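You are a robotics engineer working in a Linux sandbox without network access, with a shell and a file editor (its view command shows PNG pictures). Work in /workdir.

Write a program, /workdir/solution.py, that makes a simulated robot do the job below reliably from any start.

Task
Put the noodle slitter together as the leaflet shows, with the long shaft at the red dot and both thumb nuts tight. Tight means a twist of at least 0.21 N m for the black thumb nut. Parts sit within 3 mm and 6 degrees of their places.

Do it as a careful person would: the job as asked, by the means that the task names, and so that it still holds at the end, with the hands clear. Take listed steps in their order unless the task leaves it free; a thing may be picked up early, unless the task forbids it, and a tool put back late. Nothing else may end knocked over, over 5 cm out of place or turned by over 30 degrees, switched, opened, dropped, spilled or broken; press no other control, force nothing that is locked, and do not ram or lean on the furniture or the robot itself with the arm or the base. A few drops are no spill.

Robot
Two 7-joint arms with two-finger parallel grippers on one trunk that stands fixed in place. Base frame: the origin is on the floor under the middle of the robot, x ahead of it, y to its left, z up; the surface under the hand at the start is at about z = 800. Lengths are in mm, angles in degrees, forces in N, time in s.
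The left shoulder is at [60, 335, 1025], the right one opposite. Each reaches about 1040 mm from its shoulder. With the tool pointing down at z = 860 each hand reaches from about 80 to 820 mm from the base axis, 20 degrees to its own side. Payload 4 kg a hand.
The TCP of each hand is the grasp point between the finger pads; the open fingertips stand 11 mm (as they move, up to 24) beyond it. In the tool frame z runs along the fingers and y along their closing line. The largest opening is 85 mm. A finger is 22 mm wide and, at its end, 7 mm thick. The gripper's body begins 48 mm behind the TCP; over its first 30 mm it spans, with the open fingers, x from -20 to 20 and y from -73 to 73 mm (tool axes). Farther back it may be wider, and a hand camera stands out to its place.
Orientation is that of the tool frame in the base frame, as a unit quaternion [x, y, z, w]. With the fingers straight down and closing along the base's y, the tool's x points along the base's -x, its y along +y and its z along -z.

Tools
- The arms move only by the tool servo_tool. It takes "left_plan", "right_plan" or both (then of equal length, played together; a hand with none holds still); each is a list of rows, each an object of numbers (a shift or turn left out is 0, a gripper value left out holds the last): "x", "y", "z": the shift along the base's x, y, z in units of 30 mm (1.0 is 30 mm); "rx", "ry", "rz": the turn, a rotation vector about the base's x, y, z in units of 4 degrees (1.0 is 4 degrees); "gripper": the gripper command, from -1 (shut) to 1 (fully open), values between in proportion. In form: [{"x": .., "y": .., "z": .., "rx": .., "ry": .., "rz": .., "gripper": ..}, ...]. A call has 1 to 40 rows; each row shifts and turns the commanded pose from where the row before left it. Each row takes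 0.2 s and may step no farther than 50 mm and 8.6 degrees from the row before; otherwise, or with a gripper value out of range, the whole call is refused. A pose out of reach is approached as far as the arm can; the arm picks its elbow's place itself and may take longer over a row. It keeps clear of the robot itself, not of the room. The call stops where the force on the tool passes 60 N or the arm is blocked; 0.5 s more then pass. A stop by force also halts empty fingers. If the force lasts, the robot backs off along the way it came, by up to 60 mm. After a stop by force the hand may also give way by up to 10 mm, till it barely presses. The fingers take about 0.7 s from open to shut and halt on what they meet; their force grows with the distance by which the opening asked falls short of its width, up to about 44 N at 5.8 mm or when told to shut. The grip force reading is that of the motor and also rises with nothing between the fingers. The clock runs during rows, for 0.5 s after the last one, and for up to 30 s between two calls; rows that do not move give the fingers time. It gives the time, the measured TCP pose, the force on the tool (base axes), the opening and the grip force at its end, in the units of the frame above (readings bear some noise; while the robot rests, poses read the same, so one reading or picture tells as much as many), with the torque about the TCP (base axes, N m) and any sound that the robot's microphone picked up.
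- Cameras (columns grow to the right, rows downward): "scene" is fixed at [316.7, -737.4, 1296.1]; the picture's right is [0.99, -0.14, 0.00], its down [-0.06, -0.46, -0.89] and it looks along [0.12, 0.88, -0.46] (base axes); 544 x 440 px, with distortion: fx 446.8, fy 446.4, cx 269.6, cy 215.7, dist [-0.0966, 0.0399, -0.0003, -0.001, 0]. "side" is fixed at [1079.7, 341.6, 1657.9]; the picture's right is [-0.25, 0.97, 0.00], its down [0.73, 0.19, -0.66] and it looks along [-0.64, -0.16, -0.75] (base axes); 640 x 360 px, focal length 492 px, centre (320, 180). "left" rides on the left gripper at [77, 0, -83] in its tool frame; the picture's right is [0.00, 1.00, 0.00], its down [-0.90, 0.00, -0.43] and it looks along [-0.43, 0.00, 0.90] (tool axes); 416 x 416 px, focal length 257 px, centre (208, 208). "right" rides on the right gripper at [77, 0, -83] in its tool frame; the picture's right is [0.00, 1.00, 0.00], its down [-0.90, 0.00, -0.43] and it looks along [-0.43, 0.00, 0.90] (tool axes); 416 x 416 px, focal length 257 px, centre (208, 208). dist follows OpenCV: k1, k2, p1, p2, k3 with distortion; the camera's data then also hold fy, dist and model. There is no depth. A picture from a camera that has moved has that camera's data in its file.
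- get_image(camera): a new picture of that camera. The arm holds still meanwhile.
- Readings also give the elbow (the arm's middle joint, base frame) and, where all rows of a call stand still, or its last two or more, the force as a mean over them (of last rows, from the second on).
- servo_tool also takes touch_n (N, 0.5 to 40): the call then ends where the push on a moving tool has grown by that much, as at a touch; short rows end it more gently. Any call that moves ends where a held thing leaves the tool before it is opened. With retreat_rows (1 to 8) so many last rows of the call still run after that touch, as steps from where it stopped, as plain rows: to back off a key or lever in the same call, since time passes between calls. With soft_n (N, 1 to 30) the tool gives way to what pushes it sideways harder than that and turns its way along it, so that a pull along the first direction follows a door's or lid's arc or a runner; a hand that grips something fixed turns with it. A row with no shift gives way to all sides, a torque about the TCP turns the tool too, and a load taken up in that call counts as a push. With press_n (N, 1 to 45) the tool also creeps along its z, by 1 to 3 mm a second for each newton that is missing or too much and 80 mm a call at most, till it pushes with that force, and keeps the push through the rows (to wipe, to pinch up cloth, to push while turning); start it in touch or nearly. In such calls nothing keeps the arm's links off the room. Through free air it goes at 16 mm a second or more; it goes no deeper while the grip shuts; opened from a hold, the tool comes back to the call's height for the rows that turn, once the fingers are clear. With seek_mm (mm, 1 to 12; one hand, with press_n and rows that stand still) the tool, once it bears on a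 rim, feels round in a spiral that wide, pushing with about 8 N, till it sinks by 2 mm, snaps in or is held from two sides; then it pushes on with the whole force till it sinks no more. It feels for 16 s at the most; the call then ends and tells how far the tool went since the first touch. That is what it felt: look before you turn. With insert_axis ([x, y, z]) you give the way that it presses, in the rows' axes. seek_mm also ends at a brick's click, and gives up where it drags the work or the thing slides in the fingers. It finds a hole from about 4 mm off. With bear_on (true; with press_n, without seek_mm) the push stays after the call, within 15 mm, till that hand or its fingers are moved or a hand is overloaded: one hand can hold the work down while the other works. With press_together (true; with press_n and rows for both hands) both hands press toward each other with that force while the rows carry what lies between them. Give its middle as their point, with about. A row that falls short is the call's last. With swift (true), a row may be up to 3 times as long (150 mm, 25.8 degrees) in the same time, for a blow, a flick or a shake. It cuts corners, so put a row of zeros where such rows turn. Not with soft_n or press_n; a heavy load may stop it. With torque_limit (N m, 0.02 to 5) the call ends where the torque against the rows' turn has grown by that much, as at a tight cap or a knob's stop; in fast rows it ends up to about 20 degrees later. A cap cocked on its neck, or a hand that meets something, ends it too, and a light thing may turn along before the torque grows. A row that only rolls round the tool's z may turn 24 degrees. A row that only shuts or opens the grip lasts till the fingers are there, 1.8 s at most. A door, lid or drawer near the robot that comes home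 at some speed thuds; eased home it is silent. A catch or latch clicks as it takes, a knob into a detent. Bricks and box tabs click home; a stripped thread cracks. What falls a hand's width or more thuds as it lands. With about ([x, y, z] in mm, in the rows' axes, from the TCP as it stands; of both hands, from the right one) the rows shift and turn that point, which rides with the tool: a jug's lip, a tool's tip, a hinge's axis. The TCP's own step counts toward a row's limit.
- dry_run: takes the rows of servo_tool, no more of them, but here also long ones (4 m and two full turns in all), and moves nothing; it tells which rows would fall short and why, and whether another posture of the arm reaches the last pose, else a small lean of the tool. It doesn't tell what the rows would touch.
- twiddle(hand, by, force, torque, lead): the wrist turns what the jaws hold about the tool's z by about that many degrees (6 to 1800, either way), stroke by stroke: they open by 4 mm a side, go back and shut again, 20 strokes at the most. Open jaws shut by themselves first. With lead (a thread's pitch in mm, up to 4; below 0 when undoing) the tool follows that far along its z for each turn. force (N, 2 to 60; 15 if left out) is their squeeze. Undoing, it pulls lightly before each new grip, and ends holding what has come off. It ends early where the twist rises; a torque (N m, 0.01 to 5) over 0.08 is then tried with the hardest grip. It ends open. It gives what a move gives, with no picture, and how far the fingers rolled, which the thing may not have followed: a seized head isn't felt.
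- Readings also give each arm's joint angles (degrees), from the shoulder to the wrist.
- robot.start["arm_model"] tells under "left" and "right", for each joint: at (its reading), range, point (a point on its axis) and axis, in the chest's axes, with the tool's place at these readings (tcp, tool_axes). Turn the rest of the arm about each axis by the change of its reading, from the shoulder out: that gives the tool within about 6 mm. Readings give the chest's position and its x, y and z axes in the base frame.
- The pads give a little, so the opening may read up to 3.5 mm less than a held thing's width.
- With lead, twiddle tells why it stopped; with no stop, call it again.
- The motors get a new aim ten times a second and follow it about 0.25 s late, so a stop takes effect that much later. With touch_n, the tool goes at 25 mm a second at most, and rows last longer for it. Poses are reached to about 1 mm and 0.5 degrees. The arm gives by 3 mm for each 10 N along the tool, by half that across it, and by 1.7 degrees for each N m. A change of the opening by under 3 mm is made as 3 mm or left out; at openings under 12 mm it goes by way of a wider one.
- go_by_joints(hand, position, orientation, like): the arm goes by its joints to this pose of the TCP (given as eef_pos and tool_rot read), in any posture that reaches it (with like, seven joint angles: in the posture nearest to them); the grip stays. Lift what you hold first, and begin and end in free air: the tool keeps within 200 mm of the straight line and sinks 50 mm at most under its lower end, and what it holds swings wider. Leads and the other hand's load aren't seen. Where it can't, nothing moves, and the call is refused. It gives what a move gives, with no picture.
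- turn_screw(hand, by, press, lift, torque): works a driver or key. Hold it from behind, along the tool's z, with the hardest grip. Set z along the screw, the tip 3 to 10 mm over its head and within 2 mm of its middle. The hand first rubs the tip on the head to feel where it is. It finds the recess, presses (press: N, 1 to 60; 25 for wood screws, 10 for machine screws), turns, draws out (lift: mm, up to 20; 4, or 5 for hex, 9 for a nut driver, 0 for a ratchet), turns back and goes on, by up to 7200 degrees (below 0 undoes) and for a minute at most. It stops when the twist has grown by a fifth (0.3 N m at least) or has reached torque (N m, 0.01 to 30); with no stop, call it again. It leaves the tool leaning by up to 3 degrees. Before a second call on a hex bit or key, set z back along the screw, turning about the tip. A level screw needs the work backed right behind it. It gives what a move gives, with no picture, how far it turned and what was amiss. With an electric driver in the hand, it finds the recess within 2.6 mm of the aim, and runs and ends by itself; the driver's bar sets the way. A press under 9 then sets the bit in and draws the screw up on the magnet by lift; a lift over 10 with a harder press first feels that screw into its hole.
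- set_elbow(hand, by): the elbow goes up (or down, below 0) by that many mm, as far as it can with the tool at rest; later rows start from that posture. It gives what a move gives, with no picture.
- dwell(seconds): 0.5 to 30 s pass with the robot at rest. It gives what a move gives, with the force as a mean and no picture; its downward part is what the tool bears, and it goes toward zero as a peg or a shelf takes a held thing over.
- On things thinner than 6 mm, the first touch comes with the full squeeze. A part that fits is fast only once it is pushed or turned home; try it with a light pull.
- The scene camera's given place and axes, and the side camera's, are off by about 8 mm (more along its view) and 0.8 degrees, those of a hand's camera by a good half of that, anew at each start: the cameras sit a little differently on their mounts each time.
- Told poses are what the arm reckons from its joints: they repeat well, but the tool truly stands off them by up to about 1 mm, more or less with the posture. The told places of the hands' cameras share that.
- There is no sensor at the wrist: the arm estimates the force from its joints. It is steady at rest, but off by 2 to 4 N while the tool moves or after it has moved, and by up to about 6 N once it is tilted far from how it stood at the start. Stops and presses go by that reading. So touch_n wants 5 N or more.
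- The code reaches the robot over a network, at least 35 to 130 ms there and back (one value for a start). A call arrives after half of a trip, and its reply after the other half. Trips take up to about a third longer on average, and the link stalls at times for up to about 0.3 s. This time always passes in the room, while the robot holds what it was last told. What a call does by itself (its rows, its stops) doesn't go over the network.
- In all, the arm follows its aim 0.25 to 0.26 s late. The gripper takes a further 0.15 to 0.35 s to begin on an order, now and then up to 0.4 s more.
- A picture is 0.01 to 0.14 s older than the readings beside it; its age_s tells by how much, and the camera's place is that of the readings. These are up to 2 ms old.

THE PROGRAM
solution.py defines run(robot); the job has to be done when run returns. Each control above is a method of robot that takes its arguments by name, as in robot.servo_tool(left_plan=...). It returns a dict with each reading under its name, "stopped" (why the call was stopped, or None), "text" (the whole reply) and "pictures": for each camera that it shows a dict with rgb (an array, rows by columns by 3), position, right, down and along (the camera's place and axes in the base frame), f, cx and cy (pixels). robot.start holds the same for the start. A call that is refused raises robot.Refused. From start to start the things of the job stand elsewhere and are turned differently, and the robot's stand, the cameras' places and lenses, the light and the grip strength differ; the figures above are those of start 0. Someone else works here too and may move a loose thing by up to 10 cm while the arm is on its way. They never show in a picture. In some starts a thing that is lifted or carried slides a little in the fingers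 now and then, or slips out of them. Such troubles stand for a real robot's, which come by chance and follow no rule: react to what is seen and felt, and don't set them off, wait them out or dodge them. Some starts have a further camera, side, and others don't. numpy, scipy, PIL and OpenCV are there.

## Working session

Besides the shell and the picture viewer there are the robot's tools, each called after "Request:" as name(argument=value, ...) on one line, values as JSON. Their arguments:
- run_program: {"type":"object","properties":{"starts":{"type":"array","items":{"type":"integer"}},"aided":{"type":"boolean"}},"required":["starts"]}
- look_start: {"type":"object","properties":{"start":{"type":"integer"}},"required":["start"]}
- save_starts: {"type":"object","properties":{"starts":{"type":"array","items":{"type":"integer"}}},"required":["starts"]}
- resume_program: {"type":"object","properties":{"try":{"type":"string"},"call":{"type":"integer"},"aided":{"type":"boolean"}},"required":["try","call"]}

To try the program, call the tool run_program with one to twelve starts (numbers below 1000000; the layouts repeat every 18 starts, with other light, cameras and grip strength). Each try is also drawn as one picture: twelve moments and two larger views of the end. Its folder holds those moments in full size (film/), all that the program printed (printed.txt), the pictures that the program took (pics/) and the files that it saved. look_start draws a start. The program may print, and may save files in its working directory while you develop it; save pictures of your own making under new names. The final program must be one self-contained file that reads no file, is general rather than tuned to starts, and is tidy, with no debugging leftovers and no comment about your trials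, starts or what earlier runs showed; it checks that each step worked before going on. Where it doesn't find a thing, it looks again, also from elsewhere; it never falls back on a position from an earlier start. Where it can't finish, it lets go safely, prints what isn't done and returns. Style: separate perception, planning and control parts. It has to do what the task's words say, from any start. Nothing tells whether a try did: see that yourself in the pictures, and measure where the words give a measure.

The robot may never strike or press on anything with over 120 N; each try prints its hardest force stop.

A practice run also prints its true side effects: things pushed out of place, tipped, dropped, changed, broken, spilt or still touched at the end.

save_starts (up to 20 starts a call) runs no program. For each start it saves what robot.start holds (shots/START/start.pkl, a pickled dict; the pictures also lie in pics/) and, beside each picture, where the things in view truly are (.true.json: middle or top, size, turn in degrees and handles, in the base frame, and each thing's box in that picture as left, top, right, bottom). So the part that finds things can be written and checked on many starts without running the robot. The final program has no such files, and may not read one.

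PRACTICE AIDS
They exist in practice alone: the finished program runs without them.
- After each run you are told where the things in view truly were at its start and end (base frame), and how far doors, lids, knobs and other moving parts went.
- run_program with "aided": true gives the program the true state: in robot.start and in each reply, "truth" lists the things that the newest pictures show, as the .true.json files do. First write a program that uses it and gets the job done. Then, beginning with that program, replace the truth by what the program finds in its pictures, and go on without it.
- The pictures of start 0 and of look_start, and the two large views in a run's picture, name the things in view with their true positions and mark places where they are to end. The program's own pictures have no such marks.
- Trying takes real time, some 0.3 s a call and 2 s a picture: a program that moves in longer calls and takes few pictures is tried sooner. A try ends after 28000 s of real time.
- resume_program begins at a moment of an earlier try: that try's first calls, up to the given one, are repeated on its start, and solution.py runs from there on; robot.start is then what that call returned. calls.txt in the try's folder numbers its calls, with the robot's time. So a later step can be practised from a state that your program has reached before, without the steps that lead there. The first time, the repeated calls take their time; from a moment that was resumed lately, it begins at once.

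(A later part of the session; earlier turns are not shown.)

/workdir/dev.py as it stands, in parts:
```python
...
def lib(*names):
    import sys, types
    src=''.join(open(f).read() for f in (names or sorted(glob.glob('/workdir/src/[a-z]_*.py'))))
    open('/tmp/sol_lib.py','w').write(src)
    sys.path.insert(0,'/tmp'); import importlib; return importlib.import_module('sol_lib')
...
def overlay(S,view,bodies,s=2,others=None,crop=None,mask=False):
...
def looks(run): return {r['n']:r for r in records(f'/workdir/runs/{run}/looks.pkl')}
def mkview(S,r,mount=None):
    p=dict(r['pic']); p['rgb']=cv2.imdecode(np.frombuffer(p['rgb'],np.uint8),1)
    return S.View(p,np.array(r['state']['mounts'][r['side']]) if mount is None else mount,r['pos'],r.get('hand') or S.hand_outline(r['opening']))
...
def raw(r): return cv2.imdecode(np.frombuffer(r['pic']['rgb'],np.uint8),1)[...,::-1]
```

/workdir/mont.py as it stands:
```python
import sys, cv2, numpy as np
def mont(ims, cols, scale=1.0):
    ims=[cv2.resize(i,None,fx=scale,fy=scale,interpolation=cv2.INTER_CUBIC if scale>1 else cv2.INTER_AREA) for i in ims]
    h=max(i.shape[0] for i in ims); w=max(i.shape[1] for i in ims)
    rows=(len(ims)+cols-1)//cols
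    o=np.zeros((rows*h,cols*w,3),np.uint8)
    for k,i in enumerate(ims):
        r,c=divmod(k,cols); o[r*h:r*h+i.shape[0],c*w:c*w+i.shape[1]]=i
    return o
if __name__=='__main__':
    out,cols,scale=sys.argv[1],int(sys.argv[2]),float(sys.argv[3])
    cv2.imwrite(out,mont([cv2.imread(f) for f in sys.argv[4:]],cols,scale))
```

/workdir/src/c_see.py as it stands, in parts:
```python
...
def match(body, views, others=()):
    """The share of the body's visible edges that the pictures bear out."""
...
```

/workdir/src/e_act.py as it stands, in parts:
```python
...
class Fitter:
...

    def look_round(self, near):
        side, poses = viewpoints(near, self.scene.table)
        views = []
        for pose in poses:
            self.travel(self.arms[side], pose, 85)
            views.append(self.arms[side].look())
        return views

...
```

```bash
cd /workdir && for s in 34 35 36; do echo == $s; grep -h "^DROP\|^STRAY\|^trouble" runs/016_start$s/log.txt | cut -c1-220 | sed 's/array//g'; done
cat > t10.py <<'E'
"""first examination view of every stray, cropped"""
from dev import *
import sys,re
S=lib(); ims=[]
for run in sys.argv[1:]:
    L=looks(run)
    for l in open(f'runs/{run}/log.txt'):
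        m=re.match(r'STRAY (.*?) (\d+) (\[.*?\])',l)
        if m:
            n=int(m[2]); near=np.array(eval(m[3])); ns=[k for k in L if L[k]['why']=='look_round' and n-16<k<=n][-4:]
            v=mkview(S,L[ns[1]]); im=overlay(S,v,[],s=1.3,crop=(near,105)); cv2.putText(im,f'{run[-2:]} {m[1]} {n}',(2,12),0,.45,(0,0,255)); ims.append(im)
cv2.imwrite('v/a.png',mont(ims,9))
E
python3 t10.py 016_start34 016_start35 016_start36
```

```text
== 34
DROP short shaft 52 [495.24 189.49 799.49] True
STRAY short shaft 74 [496.0, 274.0, 805.0] 0.34 (([499.06, 261.41, 812.14]), 82, ' TRUE [498.0, 261.0, 814.0] foot 797.0 yaw -17.0 tilt 99')
DROP long shaft 84 [416.68  80.72 799.49] True
trouble long shaft the robot refused: it found no way there; nothing moved
DROP crank 117 [375.   455.   799.49] False
STRAY crank 139 [388.0, 422.0, 805.0] 0.52 (([386.42, 437.12, 815.34]), 12, '')
DROP ring 149 [465.   -85.   799.49] False
STRAY ring 170 [468.0, -92.0, 805.0] 0.71 (([469.63, -91.61, 805.51]), 4, ' TRUE [470.0, -91.0, 806.0] foot 800.0 yaw 67.0 tilt 0')
DROP spacer 183 [315.   155.   799.49] False
STRAY spacer 208 [344.0, 188.0, 805.0] 0.64 (([344.29, 187.67, 806.91]), 0, '')
DROP gear 218 [495.   485.   799.49] False
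STRAY gear 242 [494.0, 580.0, 805.0] 0.26 (([482.58, 580.64, 818.1 ]), 85, '')
DROP bush 252 [315.   -10.   799.49] False
STRAY bush 274 [220.0, -48.0, 805.0] 0.29 (([ 212.27, -101.9 ,  809.54]), 72, '')
DROP nut 286 [495.   485.   799.49] False
STRAY nut 308 [442.0, 454.0, 805.0] 0.59 (([442.63, 453.78, 808.57]), 162, '')
DROP plate 318 [315.   110.   799.49] False
STRAY plate 340 [332.0, 96.0, 805.0] 0.56 (([319.62, 109.77, 806.54]), 1, '')
== 35
DROP short shaft 52 [405.   350.   799.84] False
STRAY short shaft 76 [320.0, 344.0, 806.0] 0.25 (([252.26, 340.96, 805.27]), 91, ' TRUE [91.0, 276.0, 6.0] foot -2.0 yaw 132.0 tilt 90')
DROP long shaft 86 [585.   545.   799.84] False
STRAY long shaft 110 [644.0, 548.0, 806.0] 0.47 (([682.3 , 503.19, 808.27]), 91, ' TRUE [688.0, 504.0, 806.0] foot 798.0 yaw -148.0 tilt 90')
trouble crank the crank slipped out of the fingers
trouble ring the ring slipped out of the fingers
DROP spacer 137 [405.   350.   799.84] False
STRAY spacer 159 [448.0, 276.0, 806.0] 0.81 (([451.51, 274.74, 806.88]), 0, '')
DROP gear 169 [645.   185.   799.84] False
STRAY gear 189 [656.0, 178.0, 806.0] 0.71 (([656.18, 176.7 , 806.45]), 0, '')
DROP bush 199 [405.   350.   799.84] False
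STRAY bush 223 [462.0, 352.0, 806.0] 0.68 (([461.63, 350.54, 810.22]), 171, '')
DROP nut 233 [555.01 192.76 799.84] True
STRAY nut 255 [504.0, 288.0, 806.0] 0.23 (([530.89, 236.61, 843.69]), 90, '')
DROP plate 278 [405.   -40.   799.84] False
STRAY plate 302 [390.0, -46.0, 806.0] 0.6 (([408.3 , -36.13, 813.03]), 5, '')
== 36
DROP short shaft 52 [541.55  97.58 799.79] True
STRAY short shaft 74 [512.0, 88.0, 806.0] 0.47 (([451.34, 101.66, 807.61]), 88, ' TRUE [451.0, 108.0, 806.0] foot 799.0 yaw 75.0 tilt 90')
DROP long shaft 84 [465.   395.   799.79] False
STRAY long shaft 108 [446.0, 358.0, 806.0] 0.49 (([406.02, 310.91, 812.98]), 95, ' TRUE [402.0, 313.0, 806.0] foot 798.0 yaw 136.0 tilt 90')
DROP crank 118 [450.   -70.   799.79] False
STRAY crank 138 [372.0, -4.0, 806.0] 0.67 (([367.03, -12.28, 810.67]), 90, '')
DROP ring 150 [570.   335.   799.79] False
STRAY ring 172 [574.0, 330.0, 806.0] 0.84 (([572.92, 325.79, 805.98]), 0, ' TRUE [573.0, 325.0, 806.0] foot 800.0 yaw 95.0 tilt 0')
trouble spacer the spacer is not where it was
trouble gear the gear is not where it was
DROP bush 188 [450.    20.   799.79] False
STRAY bush 211 [424.0, -80.0, 806.0] 0.54 (([424.11, -81.28, 815.77]), 168, '')
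DROP nut 227 [510.   395.   799.79] False
STRAY nut 247 [562.0, 396.0, 806.0] 0.78 (([562.6 , 397.06, 807.5 ]), 179, '')
DROP plate 259 [480.    20.   799.79] False
STRAY plate 279 [472.0, 36.0, 806.0] 0.79 (([474.32,  16.73, 804.98]), 0, ' TRUE [474.0, 16.0, 805.0] foot 800.0 yaw 100.0 tilt 0')
```

View /workdir/v/a.png

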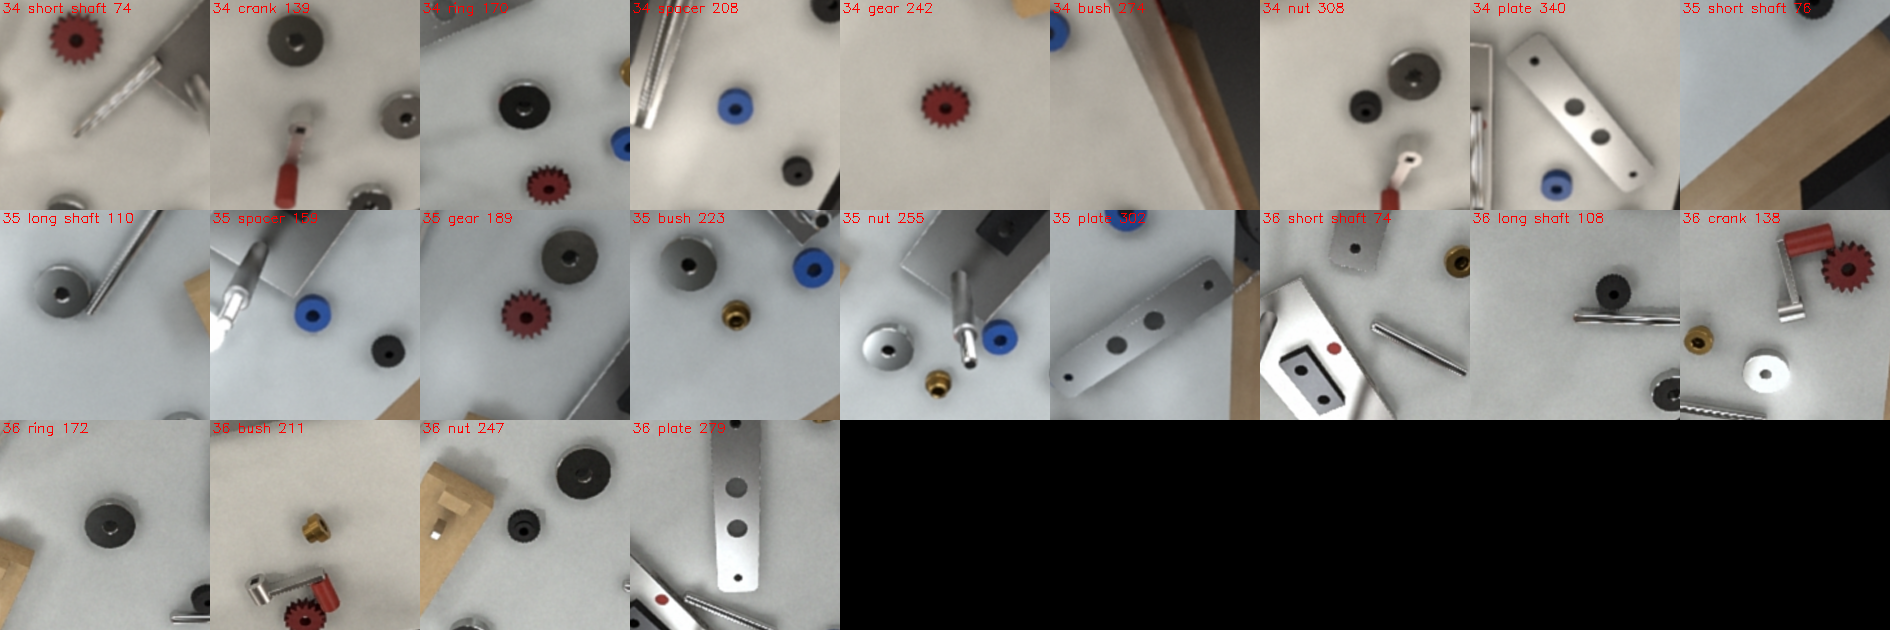

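```bash
cd /workdir && cat > t11.py <<'E'
from dev import *
import sys,re
S=lib(); ims=[]
for run,n,near,r in [('016_start34',74,(498,261,814),70),('016_start36',74,(451,108,806),70),('016_start36',108,(402,313,806),70),('016_start35',110,(688,504,806),70)]:
    L=looks(run); ns=[k for k in L if L[k]['why']=='look_round' and n-16<k<=n][-4:]
    for k in ns:
        v=mkview(S,L[k]); v.rgb=raw(L[k])[...,::-1].astype(np.float32); im=overlay(S,v,[],s=3,crop=(np.array(near,float),190)); ims.append(im)
cv2.imwrite('v/a.png',mont(ims,4))
E
python3 t11.py; grep -B4 "^trouble.*slipped\|^trouble.*refused" runs/016_start3*/log.txt | cut -c1-230 | cut -d/ -f3-
```

```text
log.txt-  #82 servo_tool {} pos [417.1, 96.2, 1040.1] F [2.2, 0.5, 1.4] Tz -0.04 w 28.1 stop=  heard: thud
log.txt-  #82 grip 28 -> 28.1 pos [ 417.1   96.2 1040.1]
log.txt-DROP long shaft 84 [416.68  80.72 799.49] True
log.txt-PLACES [([910.0, -84.0], 0.8), ([902.0, 414.0], 0.74), ([918.0, 324.0], 0.67), ([900.0, -292.0], 0.64), ([904.0, -154.0], 0.62), ([900.0, 484.0], 0.59), ([898.0, 554.0], 0.51), ([896.0, 624.0], 0.44), ([22
log.txt:trouble long shaft the robot refused: it found no way there; nothing moved
--
log.txt-  fit#112 refit_loose crank m=0.74 pos [620.15 339.67 829.44] d [0.38 0.17 0.12] yaw -86.9 (+0.3) tilt 0.0
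log.txt-  #114 servo_tool {'touch_n': 8.0} pos [620.1, 339.3, 860.4] F [-0.8, -0.5, 0.3] Tz 0.23 w 40.4 stop=  
log.txt-  #115 grip 0 -> 22.0 pos [620.1 339.4 860.8]
log.txt-  #117 servo_tool {} pos [481.8, 169.0, 992.0] F [-0.8, -1.0, -0.7] Tz 0.22 w 0.0 stop=row 13 (left hand): the held thing left the tool  heard: thud
log.txt:trouble crank the crank slipped out of the fingers
--
log.txt-  fit#121 refit_loose ring m=0.77 pos [653.31 112.65 799.84] d [-0.15  0.62  0.  ] yaw -0.0 (+0.0) tilt 0.0 TRUE [654.0, 112.0, 806.0] foot 800.0 yaw 110.0 tilt 0
log.txt-  #123 servo_tool {'touch_n': 8.0} pos [652.9, 112.3, 823.9] F [-0.5, -0.6, -0.4] Tz 0.2 w 63.6 stop=  
log.txt-  #124 grip 0 -> 45.6 pos [653.3 112.5 823.9]
log.txt-  #125 servo_tool {} pos [653.6, 112.6, 854.4] F [-1.0, -0.5, 0.2] Tz 0.21 w 34.8 stop=row 4 (left hand): the held thing left the tool  
log.txt:trouble ring the ring slipped out of the fingers
```

View /workdir/v/a.png

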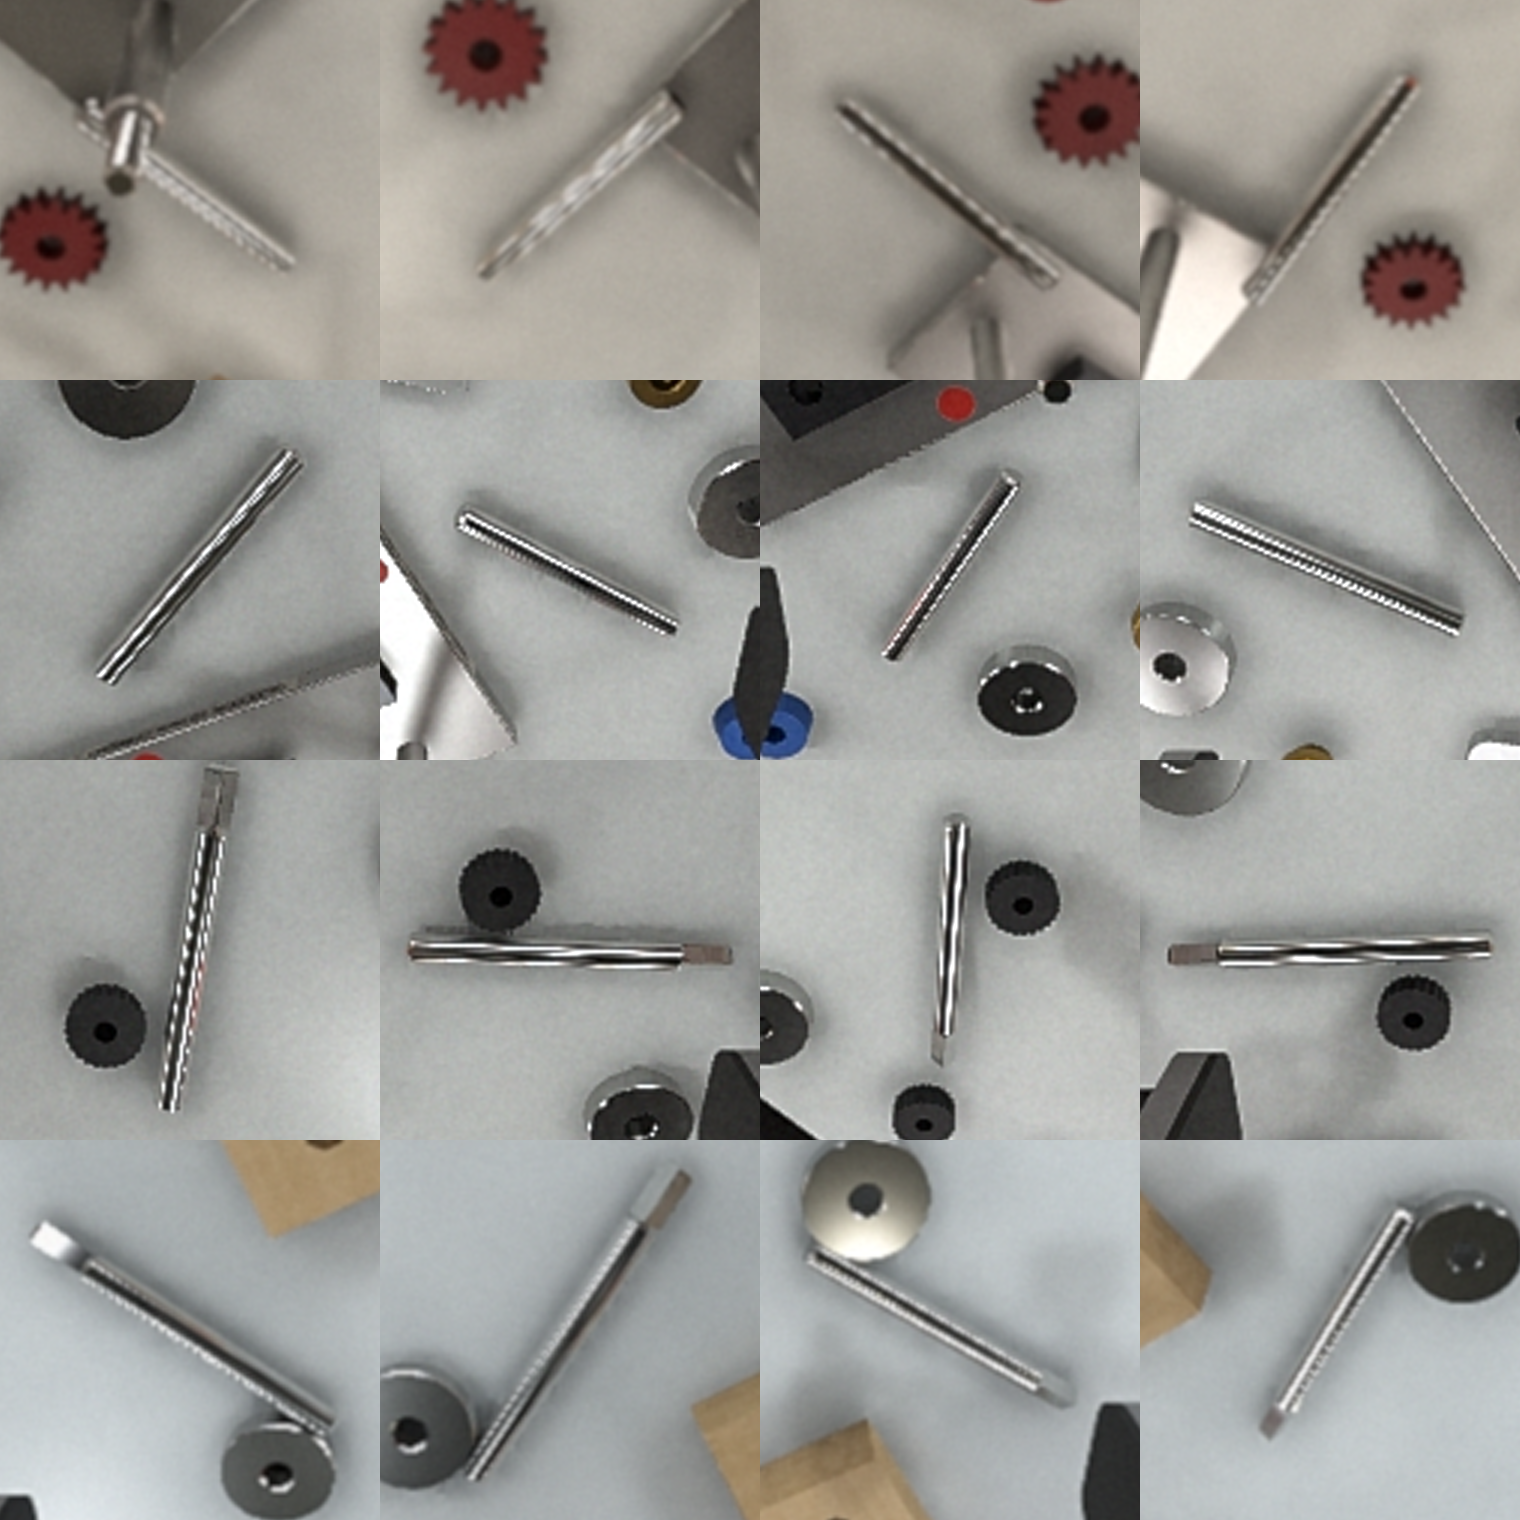

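```bash
cd /workdir && wc -l src/*.py && cat src/a_head.py src/b_shapes.py
```

```text
   43 src/a_head.py
   53 src/arm0.py
  259 src/b_shapes.py
  691 src/c_see.py
  299 src/d_plan.py
  532 src/e_act.py
 1877 total
"""Assembles the noodle slitter as its leaflet shows.

The file has four parts: shapes of the things, perception, planning and control.
Lengths are in mm, angles in degrees and forces in N; places are in the robot's base frame.
"""
from copy import copy
from dataclasses import dataclass, field
from itertools import product, takewhile

import cv2
import numpy as np
from scipy.optimize import least_squares
from scipy.spatial.transform import Rotation

UP = np.array([0.0, 0.0, 1.0])


class Trouble(Exception):
    """A step did not work out."""


def wrap(angle, period=360.0):
    """The angle brought to within half a period of zero."""
    return (angle + period / 2) % period - period / 2


def bearing(vector):
    return float(np.degrees(np.arctan2(vector[1], vector[0])))


def heading(angle):
    return np.array([np.cos(np.radians(angle)), np.sin(np.radians(angle)), 0.0])


def turned(yaw):
    return Rotation.from_euler("z", yaw, degrees=True)


def span(a, b):
    """The level distance between two places."""
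    return float(np.hypot(a[0] - b[0], a[1] - b[1]))


# ======================================================================================
# Shapes: each thing in its own frame, with z = 0 on its underside
# ======================================================================================

def segment(a, b, pitch):
    """Points along a straight edge, and its direction at each."""
    a, b = np.array(a, float), np.array(b, float)
    length = np.linalg.norm(b - a)
    count = max(1, int(length / pitch))
    steps = (np.arange(count) + 0.5)[:, None] / count
    return a + steps * (b - a), np.tile((b - a) / length, (count, 1))


def circle(x, y, z, radius, pitch):
    """Points round a level circle, and its direction at each."""
    angles = np.linspace(0, 2 * np.pi, max(16, int(2 * np.pi * radius / pitch)), endpoint=False)
    cos, sin, zero = np.cos(angles), np.sin(angles), np.zeros(len(angles))
    return np.c_[x + radius * cos, y + radius * sin, z + zero], np.c_[-sin, cos, zero]


def crossing(start, step, low, high):
    """The stretch of each line start + t * step that lies between low and high."""
    step = np.where(np.abs(step) < 1e-9, 1e-9, step)
    a, b = (low - start) / step, (high - start) / step
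    return np.minimum(a, b), np.maximum(a, b)


@dataclass
class Rod:
    """An upright cylinder; `shows` names which of its top, foot and sides make clean edges."""
    x: float
    y: float
    radius: float
    low: float
    high: float
    shows: str = "top foot sides"

    def edges(self, eye, pitch):
        found = [circle(self.x, self.y, z, self.radius, pitch)
                 for name, z in (("top", self.high), ("foot", self.low)) if name in self.shows]
        away = span(eye, (self.x, self.y))
        if "sides" in self.shows and away > 3 * self.radius:
            toward, spread = bearing(eye[:2] - [self.x, self.y]), np.degrees(np.arccos(self.radius / away))
            for angle in (toward - spread, toward + spread):
                foot = [self.x, self.y, self.low] + self.radius * heading(angle)
                found.append(segment(foot, foot + (self.high - self.low) * UP, 1.5 * pitch))
        return found

    def hides(self, points, eye, skin):
        sight, start = eye - points, points[:, :2] - [self.x, self.y]
        enter, leave = crossing(points[:, 2], sight[:, 2], self.low - skin, self.high + skin)
        a = (sight[:, :2] ** 2).sum(1) + 1e-9
        b = (sight[:, :2] * start).sum(1)
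        gap = b * b - a * ((start ** 2).sum(1) - (self.radius + skin) ** 2)
        root = np.sqrt(np.maximum(gap, 0))
        enter = np.maximum(np.maximum(enter, (-b - root) / a), 0)
        return (gap > 0) & (enter < np.minimum(np.minimum(leave, (-b + root) / a), 1))

    def hull(self):
        return np.vstack([circle(self.x, self.y, z, self.radius, 6)[0]
                          for z in np.linspace(self.low, self.high, 2 + int((self.high - self.low) / 10))])


@dataclass
class Block:
    """A box between two corners; its edges keep `trim` away from rounded corners."""
    low: tuple
    high: tuple
    shows: str = "top foot"
    trim: float = 0.0

    def rim(self, z, pitch, trim):
        (x0, y0, _), (x1, y1, _) = self.low, self.high
        return ([segment((x0 + trim, y, z), (x1 - trim, y, z), pitch) for y in (y0, y1)]
                + [segment((x, y0 + trim, z), (x, y1 - trim, z), pitch) for x in (x0, x1)])

    def edges(self, eye, pitch):
        return [edge for name, z in (("top", self.high[2]), ("foot", self.low[2])) if name in self.shows
                for edge in self.rim(z, 1.5 * pitch, self.trim)]

    def hides(self, points, eye, skin):
        enter, leave = crossing(points, eye - points, np.array(self.low) - skin, np.array(self.high) + skin)
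        return np.maximum(enter.max(1), 0) < np.minimum(leave.min(1), 1)

    def hull(self):
        counts = 2 + (np.subtract(self.high, self.low) / 10).astype(int)
        return np.stack(np.meshgrid(*map(np.linspace, self.low, self.high, counts)), -1).reshape(-1, 3)


class Marking:
    """Edges on a face, such as the mouth of a hole; they hide nothing."""

    def __init__(self, *curves):
        self.curves = list(curves)

    def edges(self, eye, pitch):
        return self.curves

    def hides(self, points, eye, skin):
        return np.zeros(len(points), bool)

    def hull(self):
        return np.zeros((0, 3))


def spot(x, y, z, radius):
    return Marking(circle(x, y, z, radius, 1.5))


def square(z, side):
    return Marking(*Block((-side / 2, -side / 2, z), (side / 2, side / 2, z)).rim(z, 0.6, 0.5))


def teeth(z):
    corners = [(17.0, -11.0), (17.0, -6.0), (20.0, -4.6), (22.3, -1.4), (22.3, 1.4), (20.0, 4.6), (17.0, 6.0), (17.0, 11.0)]
    outline = [radius * heading(tooth + angle) + z * UP
               for tooth in np.arange(0, 360, TOOTH_PITCH) for radius, angle in corners]
    return Marking(*[segment(a, b, 1.2) for a, b in zip(outline, outline[1:]) if span(a, b) > 1.2])


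TOOTH_PITCH = 22.5
DISC_HEIGHT, STACK_PITCH = 12.0, 12.2
BASE_TOP, SOCKET_TOP, SHOULDER_TOP, PLATE_TOP, STUD_TOP = 14.0, 26.0, 102.0, 112.0, 129.0
BUSH_LEVEL, CRANK_LEVEL = 102.5, 123.0
SOCKET_X = {"long shaft": 20.0, "short shaft": -20.0}
POST_X = (75.0, -75.0)
RED_DOT = (20.0, -34.0, BASE_TOP)
LEAFLET_SIZE = (440.0, 310.0)
RACK_TOP = 28.0
RACK_PLACES = {"short shaft": (-60.0, 0.0, 6.0), "long shaft": (-10.0, 0.0, 6.0), "crank": (50.0, 0.0, 28.0)}
KNOB_IN_RACK = (110.0, 0.0, 70.0)
COUNT = {"short shaft": 1, "long shaft": 1, "ring": 5, "spacer": 5, "gear": 2, "plate": 1, "bush": 2, "nut": 2,
         "crank": 1}
HEIGHT = {"ring": 12.0, "spacer": 12.0, "gear": 12.0, "bush": 18.0, "nut": 16.0, "plate": 10.0,
          "short shaft": 109.0, "long shaft": 129.0, "crank": 22.0, "frame": BASE_TOP, "rack": RACK_TOP,
          "round tip": 0.0, "square tip": 0.0, "stud tip": 0.0}
WIDTH = {"ring": 46.0, "spacer": 32.0, "gear": 44.5, "bush": 26.0, "nut": 30.0, "plate": 40.0,
         "short shaft": 12.0, "long shaft": 12.0, "crank": 22.0}
TIPS = {"short shaft": "round tip", "long shaft": "square tip"}
SHAPES = {
    "ring": [Rod(0, 0, 22.8, 0, 11.3, "foot sides"), spot(0, 0, 12, 22.4), spot(0, 0, 12, 6.1)],
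    "spacer": [Rod(0, 0, 15.8, 0, 12), spot(0, 0, 12, 6.1)],
    "gear": [Rod(0, 0, 16.9, 0, 12, ""), teeth(12), spot(0, 0, 12, 6.1)],
    "bush": [Rod(0, 0, 12.7, 9.5, 18), Rod(0, 0, 8.5, 0, 9.5, "foot"), spot(0, 0, 18, 6.0)],
    "nut": [Rod(0, 0, 14.6, 5, 16), spot(0, 0, 16, 4.0)],
    "plate": [Block((-92, -20, 0), (92, 20, 10), trim=8),
              *[spot(x, 0, 10, 9.2) for x in SOCKET_X.values()], *[spot(x, 0, 10, 4.4) for x in POST_X]],
    "short shaft": [Rod(0, 0, 5.9, 0, 106.5, "foot sides"), Rod(0, 0, 3.8, 106.5, 109, "top")],
    "long shaft": [Rod(0, 0, 5.9, 0, 107, "foot sides"), Block((-4, -4, 107), (4, 4, 127.5), ""), square(129, 4.7)],
    "round tip": [Rod(0, 0, 5.9, -14, -2.3, "top sides"), Rod(0, 0, 3.8, -2.3, 0, "top")],
    "square tip": [Block((-3.9, -3.9, -14), (3.9, 3.9, -1.6), ""), square(-1.6, 7.8), square(0, 4.7)],
    "stud tip": [Rod(0, 0, 3.9, -6, -1.3, "top"), Rod(0, 0, 2.75, -1.3, 0, "top")],
    "crank": [Rod(0, 0, 11, 0, 22, "top"), square(22, 8.6), Block((12, -6, 12), (52, 6, 18), "top", 1),
              Rod(60, 0, 9.2, 18, 56, "top sides")],
    "frame": [Block((-95, -44.6, 0), (95, 44.6, BASE_TOP - 0.5), "top"), spot(*RED_DOT, 6.6),
              Block((-36, -15, BASE_TOP), (36, 15, SOCKET_TOP), "top"),
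              *[spot(x, 0, SOCKET_TOP, 6.0) for x in SOCKET_X.values()],
              *[Rod(x, 0, 7.4, BASE_TOP, SHOULDER_TOP, "top sides") for x in POST_X],
              *[Rod(x, 0, 3.9, SHOULDER_TOP, STUD_TOP - 1.3, "") for x in POST_X],
              *[spot(x, 0, STUD_TOP, 2.75) for x in POST_X]],
    "rack": [Block((-85, -30, 0), (85, 30, RACK_TOP))],
}


@dataclass(eq=False)
class Body:
    """A thing of a known shape at a place."""
    kind: str
    pos: np.ndarray
    rot: Rotation = field(default_factory=Rotation.identity)

    @property
    def yaw(self):
        return bearing(self.rot.apply([1, 0, 0]))

    @property
    def tilt(self):
        return float(np.degrees(np.arccos(np.clip(self.rot.apply(UP)[2], -1, 1))))

    @property
    def top(self):
        return self.at((0, 0, HEIGHT[self.kind]))

    @property
    def middle(self):
        return self.at((0, 0, HEIGHT[self.kind] / 2))

    def at(self, points):
        return self.rot.apply(points) + self.pos

    def local(self, points):
        return self.rot.inv().apply(np.asarray(points, float) - self.pos)

    def out_of(self, pos, rot):
        """The body, so far given in the axes that stand at pos and rot, in the base frame."""
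        return Body(self.kind, pos + rot.apply(self.pos), rot * self.rot)

    def into(self, pos, rot):
        """The body in the axes that stand at pos and rot."""
        return Body(self.kind, rot.inv().apply(self.pos - pos), rot.inv() * self.rot)

    def copy(self):
        return Body(self.kind, self.pos.copy(), self.rot)

    def hides(self, points, eye, skin):
        points, eye = self.local(points), self.local(eye)
        return np.any([piece.hides(points, eye, skin) for piece in SHAPES[self.kind]], axis=0)

    def holds(self, points):
        """Which of the points lie well inside it."""
        return self.hides(points, points + 1e-3 * UP, -2.0)

    def edges(self, eye, pitch=2.0):
        """The points of its edges that face the eye, and the edges' directions."""
        curves = [curve for piece in SHAPES[self.kind] for curve in piece.edges(self.local(eye), pitch)]
        points = self.at(np.vstack([curve[0] for curve in curves]))
        directions = self.rot.apply(np.vstack([curve[1] for curve in curves]))
        facing = ~self.hides(points, eye, -0.2)
        return points[facing], directions[facing]

    def hull(self):
        return self.at(np.vstack([piece.hull() for piece in SHAPES[self.kind]]))


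FINGERS_DOWN = Rotation.from_quat([0, 1, 0, 0])
CAMERA_AXES = Rotation.from_euler("ZYX", [90, 0, -25.5], degrees=True).as_matrix()


def attitude(yaw, lean=0.0):
    """The tool pointing down, its camera looking toward `yaw`, its fingers leaning that way by `lean`."""
    return Rotation.from_euler("ZY", [yaw, -lean], degrees=True) * FINGERS_DOWN


def fingertip(opening):
    """How far the fingertips stand beyond the TCP."""
    return float(np.interp(opening, [0, 21, 32, 42, 53, 64, 75, 85], [24.3, 24.1, 23.5, 22.3, 20.6, 17.8, 14.5, 11]))


def hand_boxes(opening):
    """Opposite corners of boxes that enclose the hand, its camera and the wrist, in the tool frame."""
    tip, half = fingertip(opening), opening / 2
    boxes = [((-20, -73, -78), (20, 73, -40)), ((-52, -45, -115), (100, 45, -72)), ((-55, -55, -400), (78, 55, -115))]
    for x, out, low, high in ((11, 9, tip - 14, tip), (11, 15, tip - 38, tip - 14), (19, 27, -48, tip - 35)):
        boxes += [((-x, half, low), (x, half + out, high)), ((-x, -half - out, low), (x, -half, high))]
    return np.array(boxes, float)


def hand_outline(opening):
    """Corners of the convex pieces of the hand that its camera sees, in the tool frame."""
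    tip, half = fingertip(opening), opening / 2
    pieces = [[(x, y, z) for x in (-16, 16) for y in (-35, 35) for z in (-48, -58)]]
    for side in (-1, 1):
        pad = ((half, tip - 1), (half + 7, tip - 1), (half + 12, tip - 14), (half + 15, tip - 38), (half, tip - 38))
        pieces.append([(x, side * y, z) for x in (-10.5, 10.5) for y, z in pad])
        links = ((14, half, tip - 38), (14, half + 26, tip - 34), (20, 75, -58), (20, half / 2, -58))
        pieces.append([(front * x, side * y, z) for front in (-1, 1) for x, y, z in links])
    return [np.array(piece, float) for piece in pieces]
```

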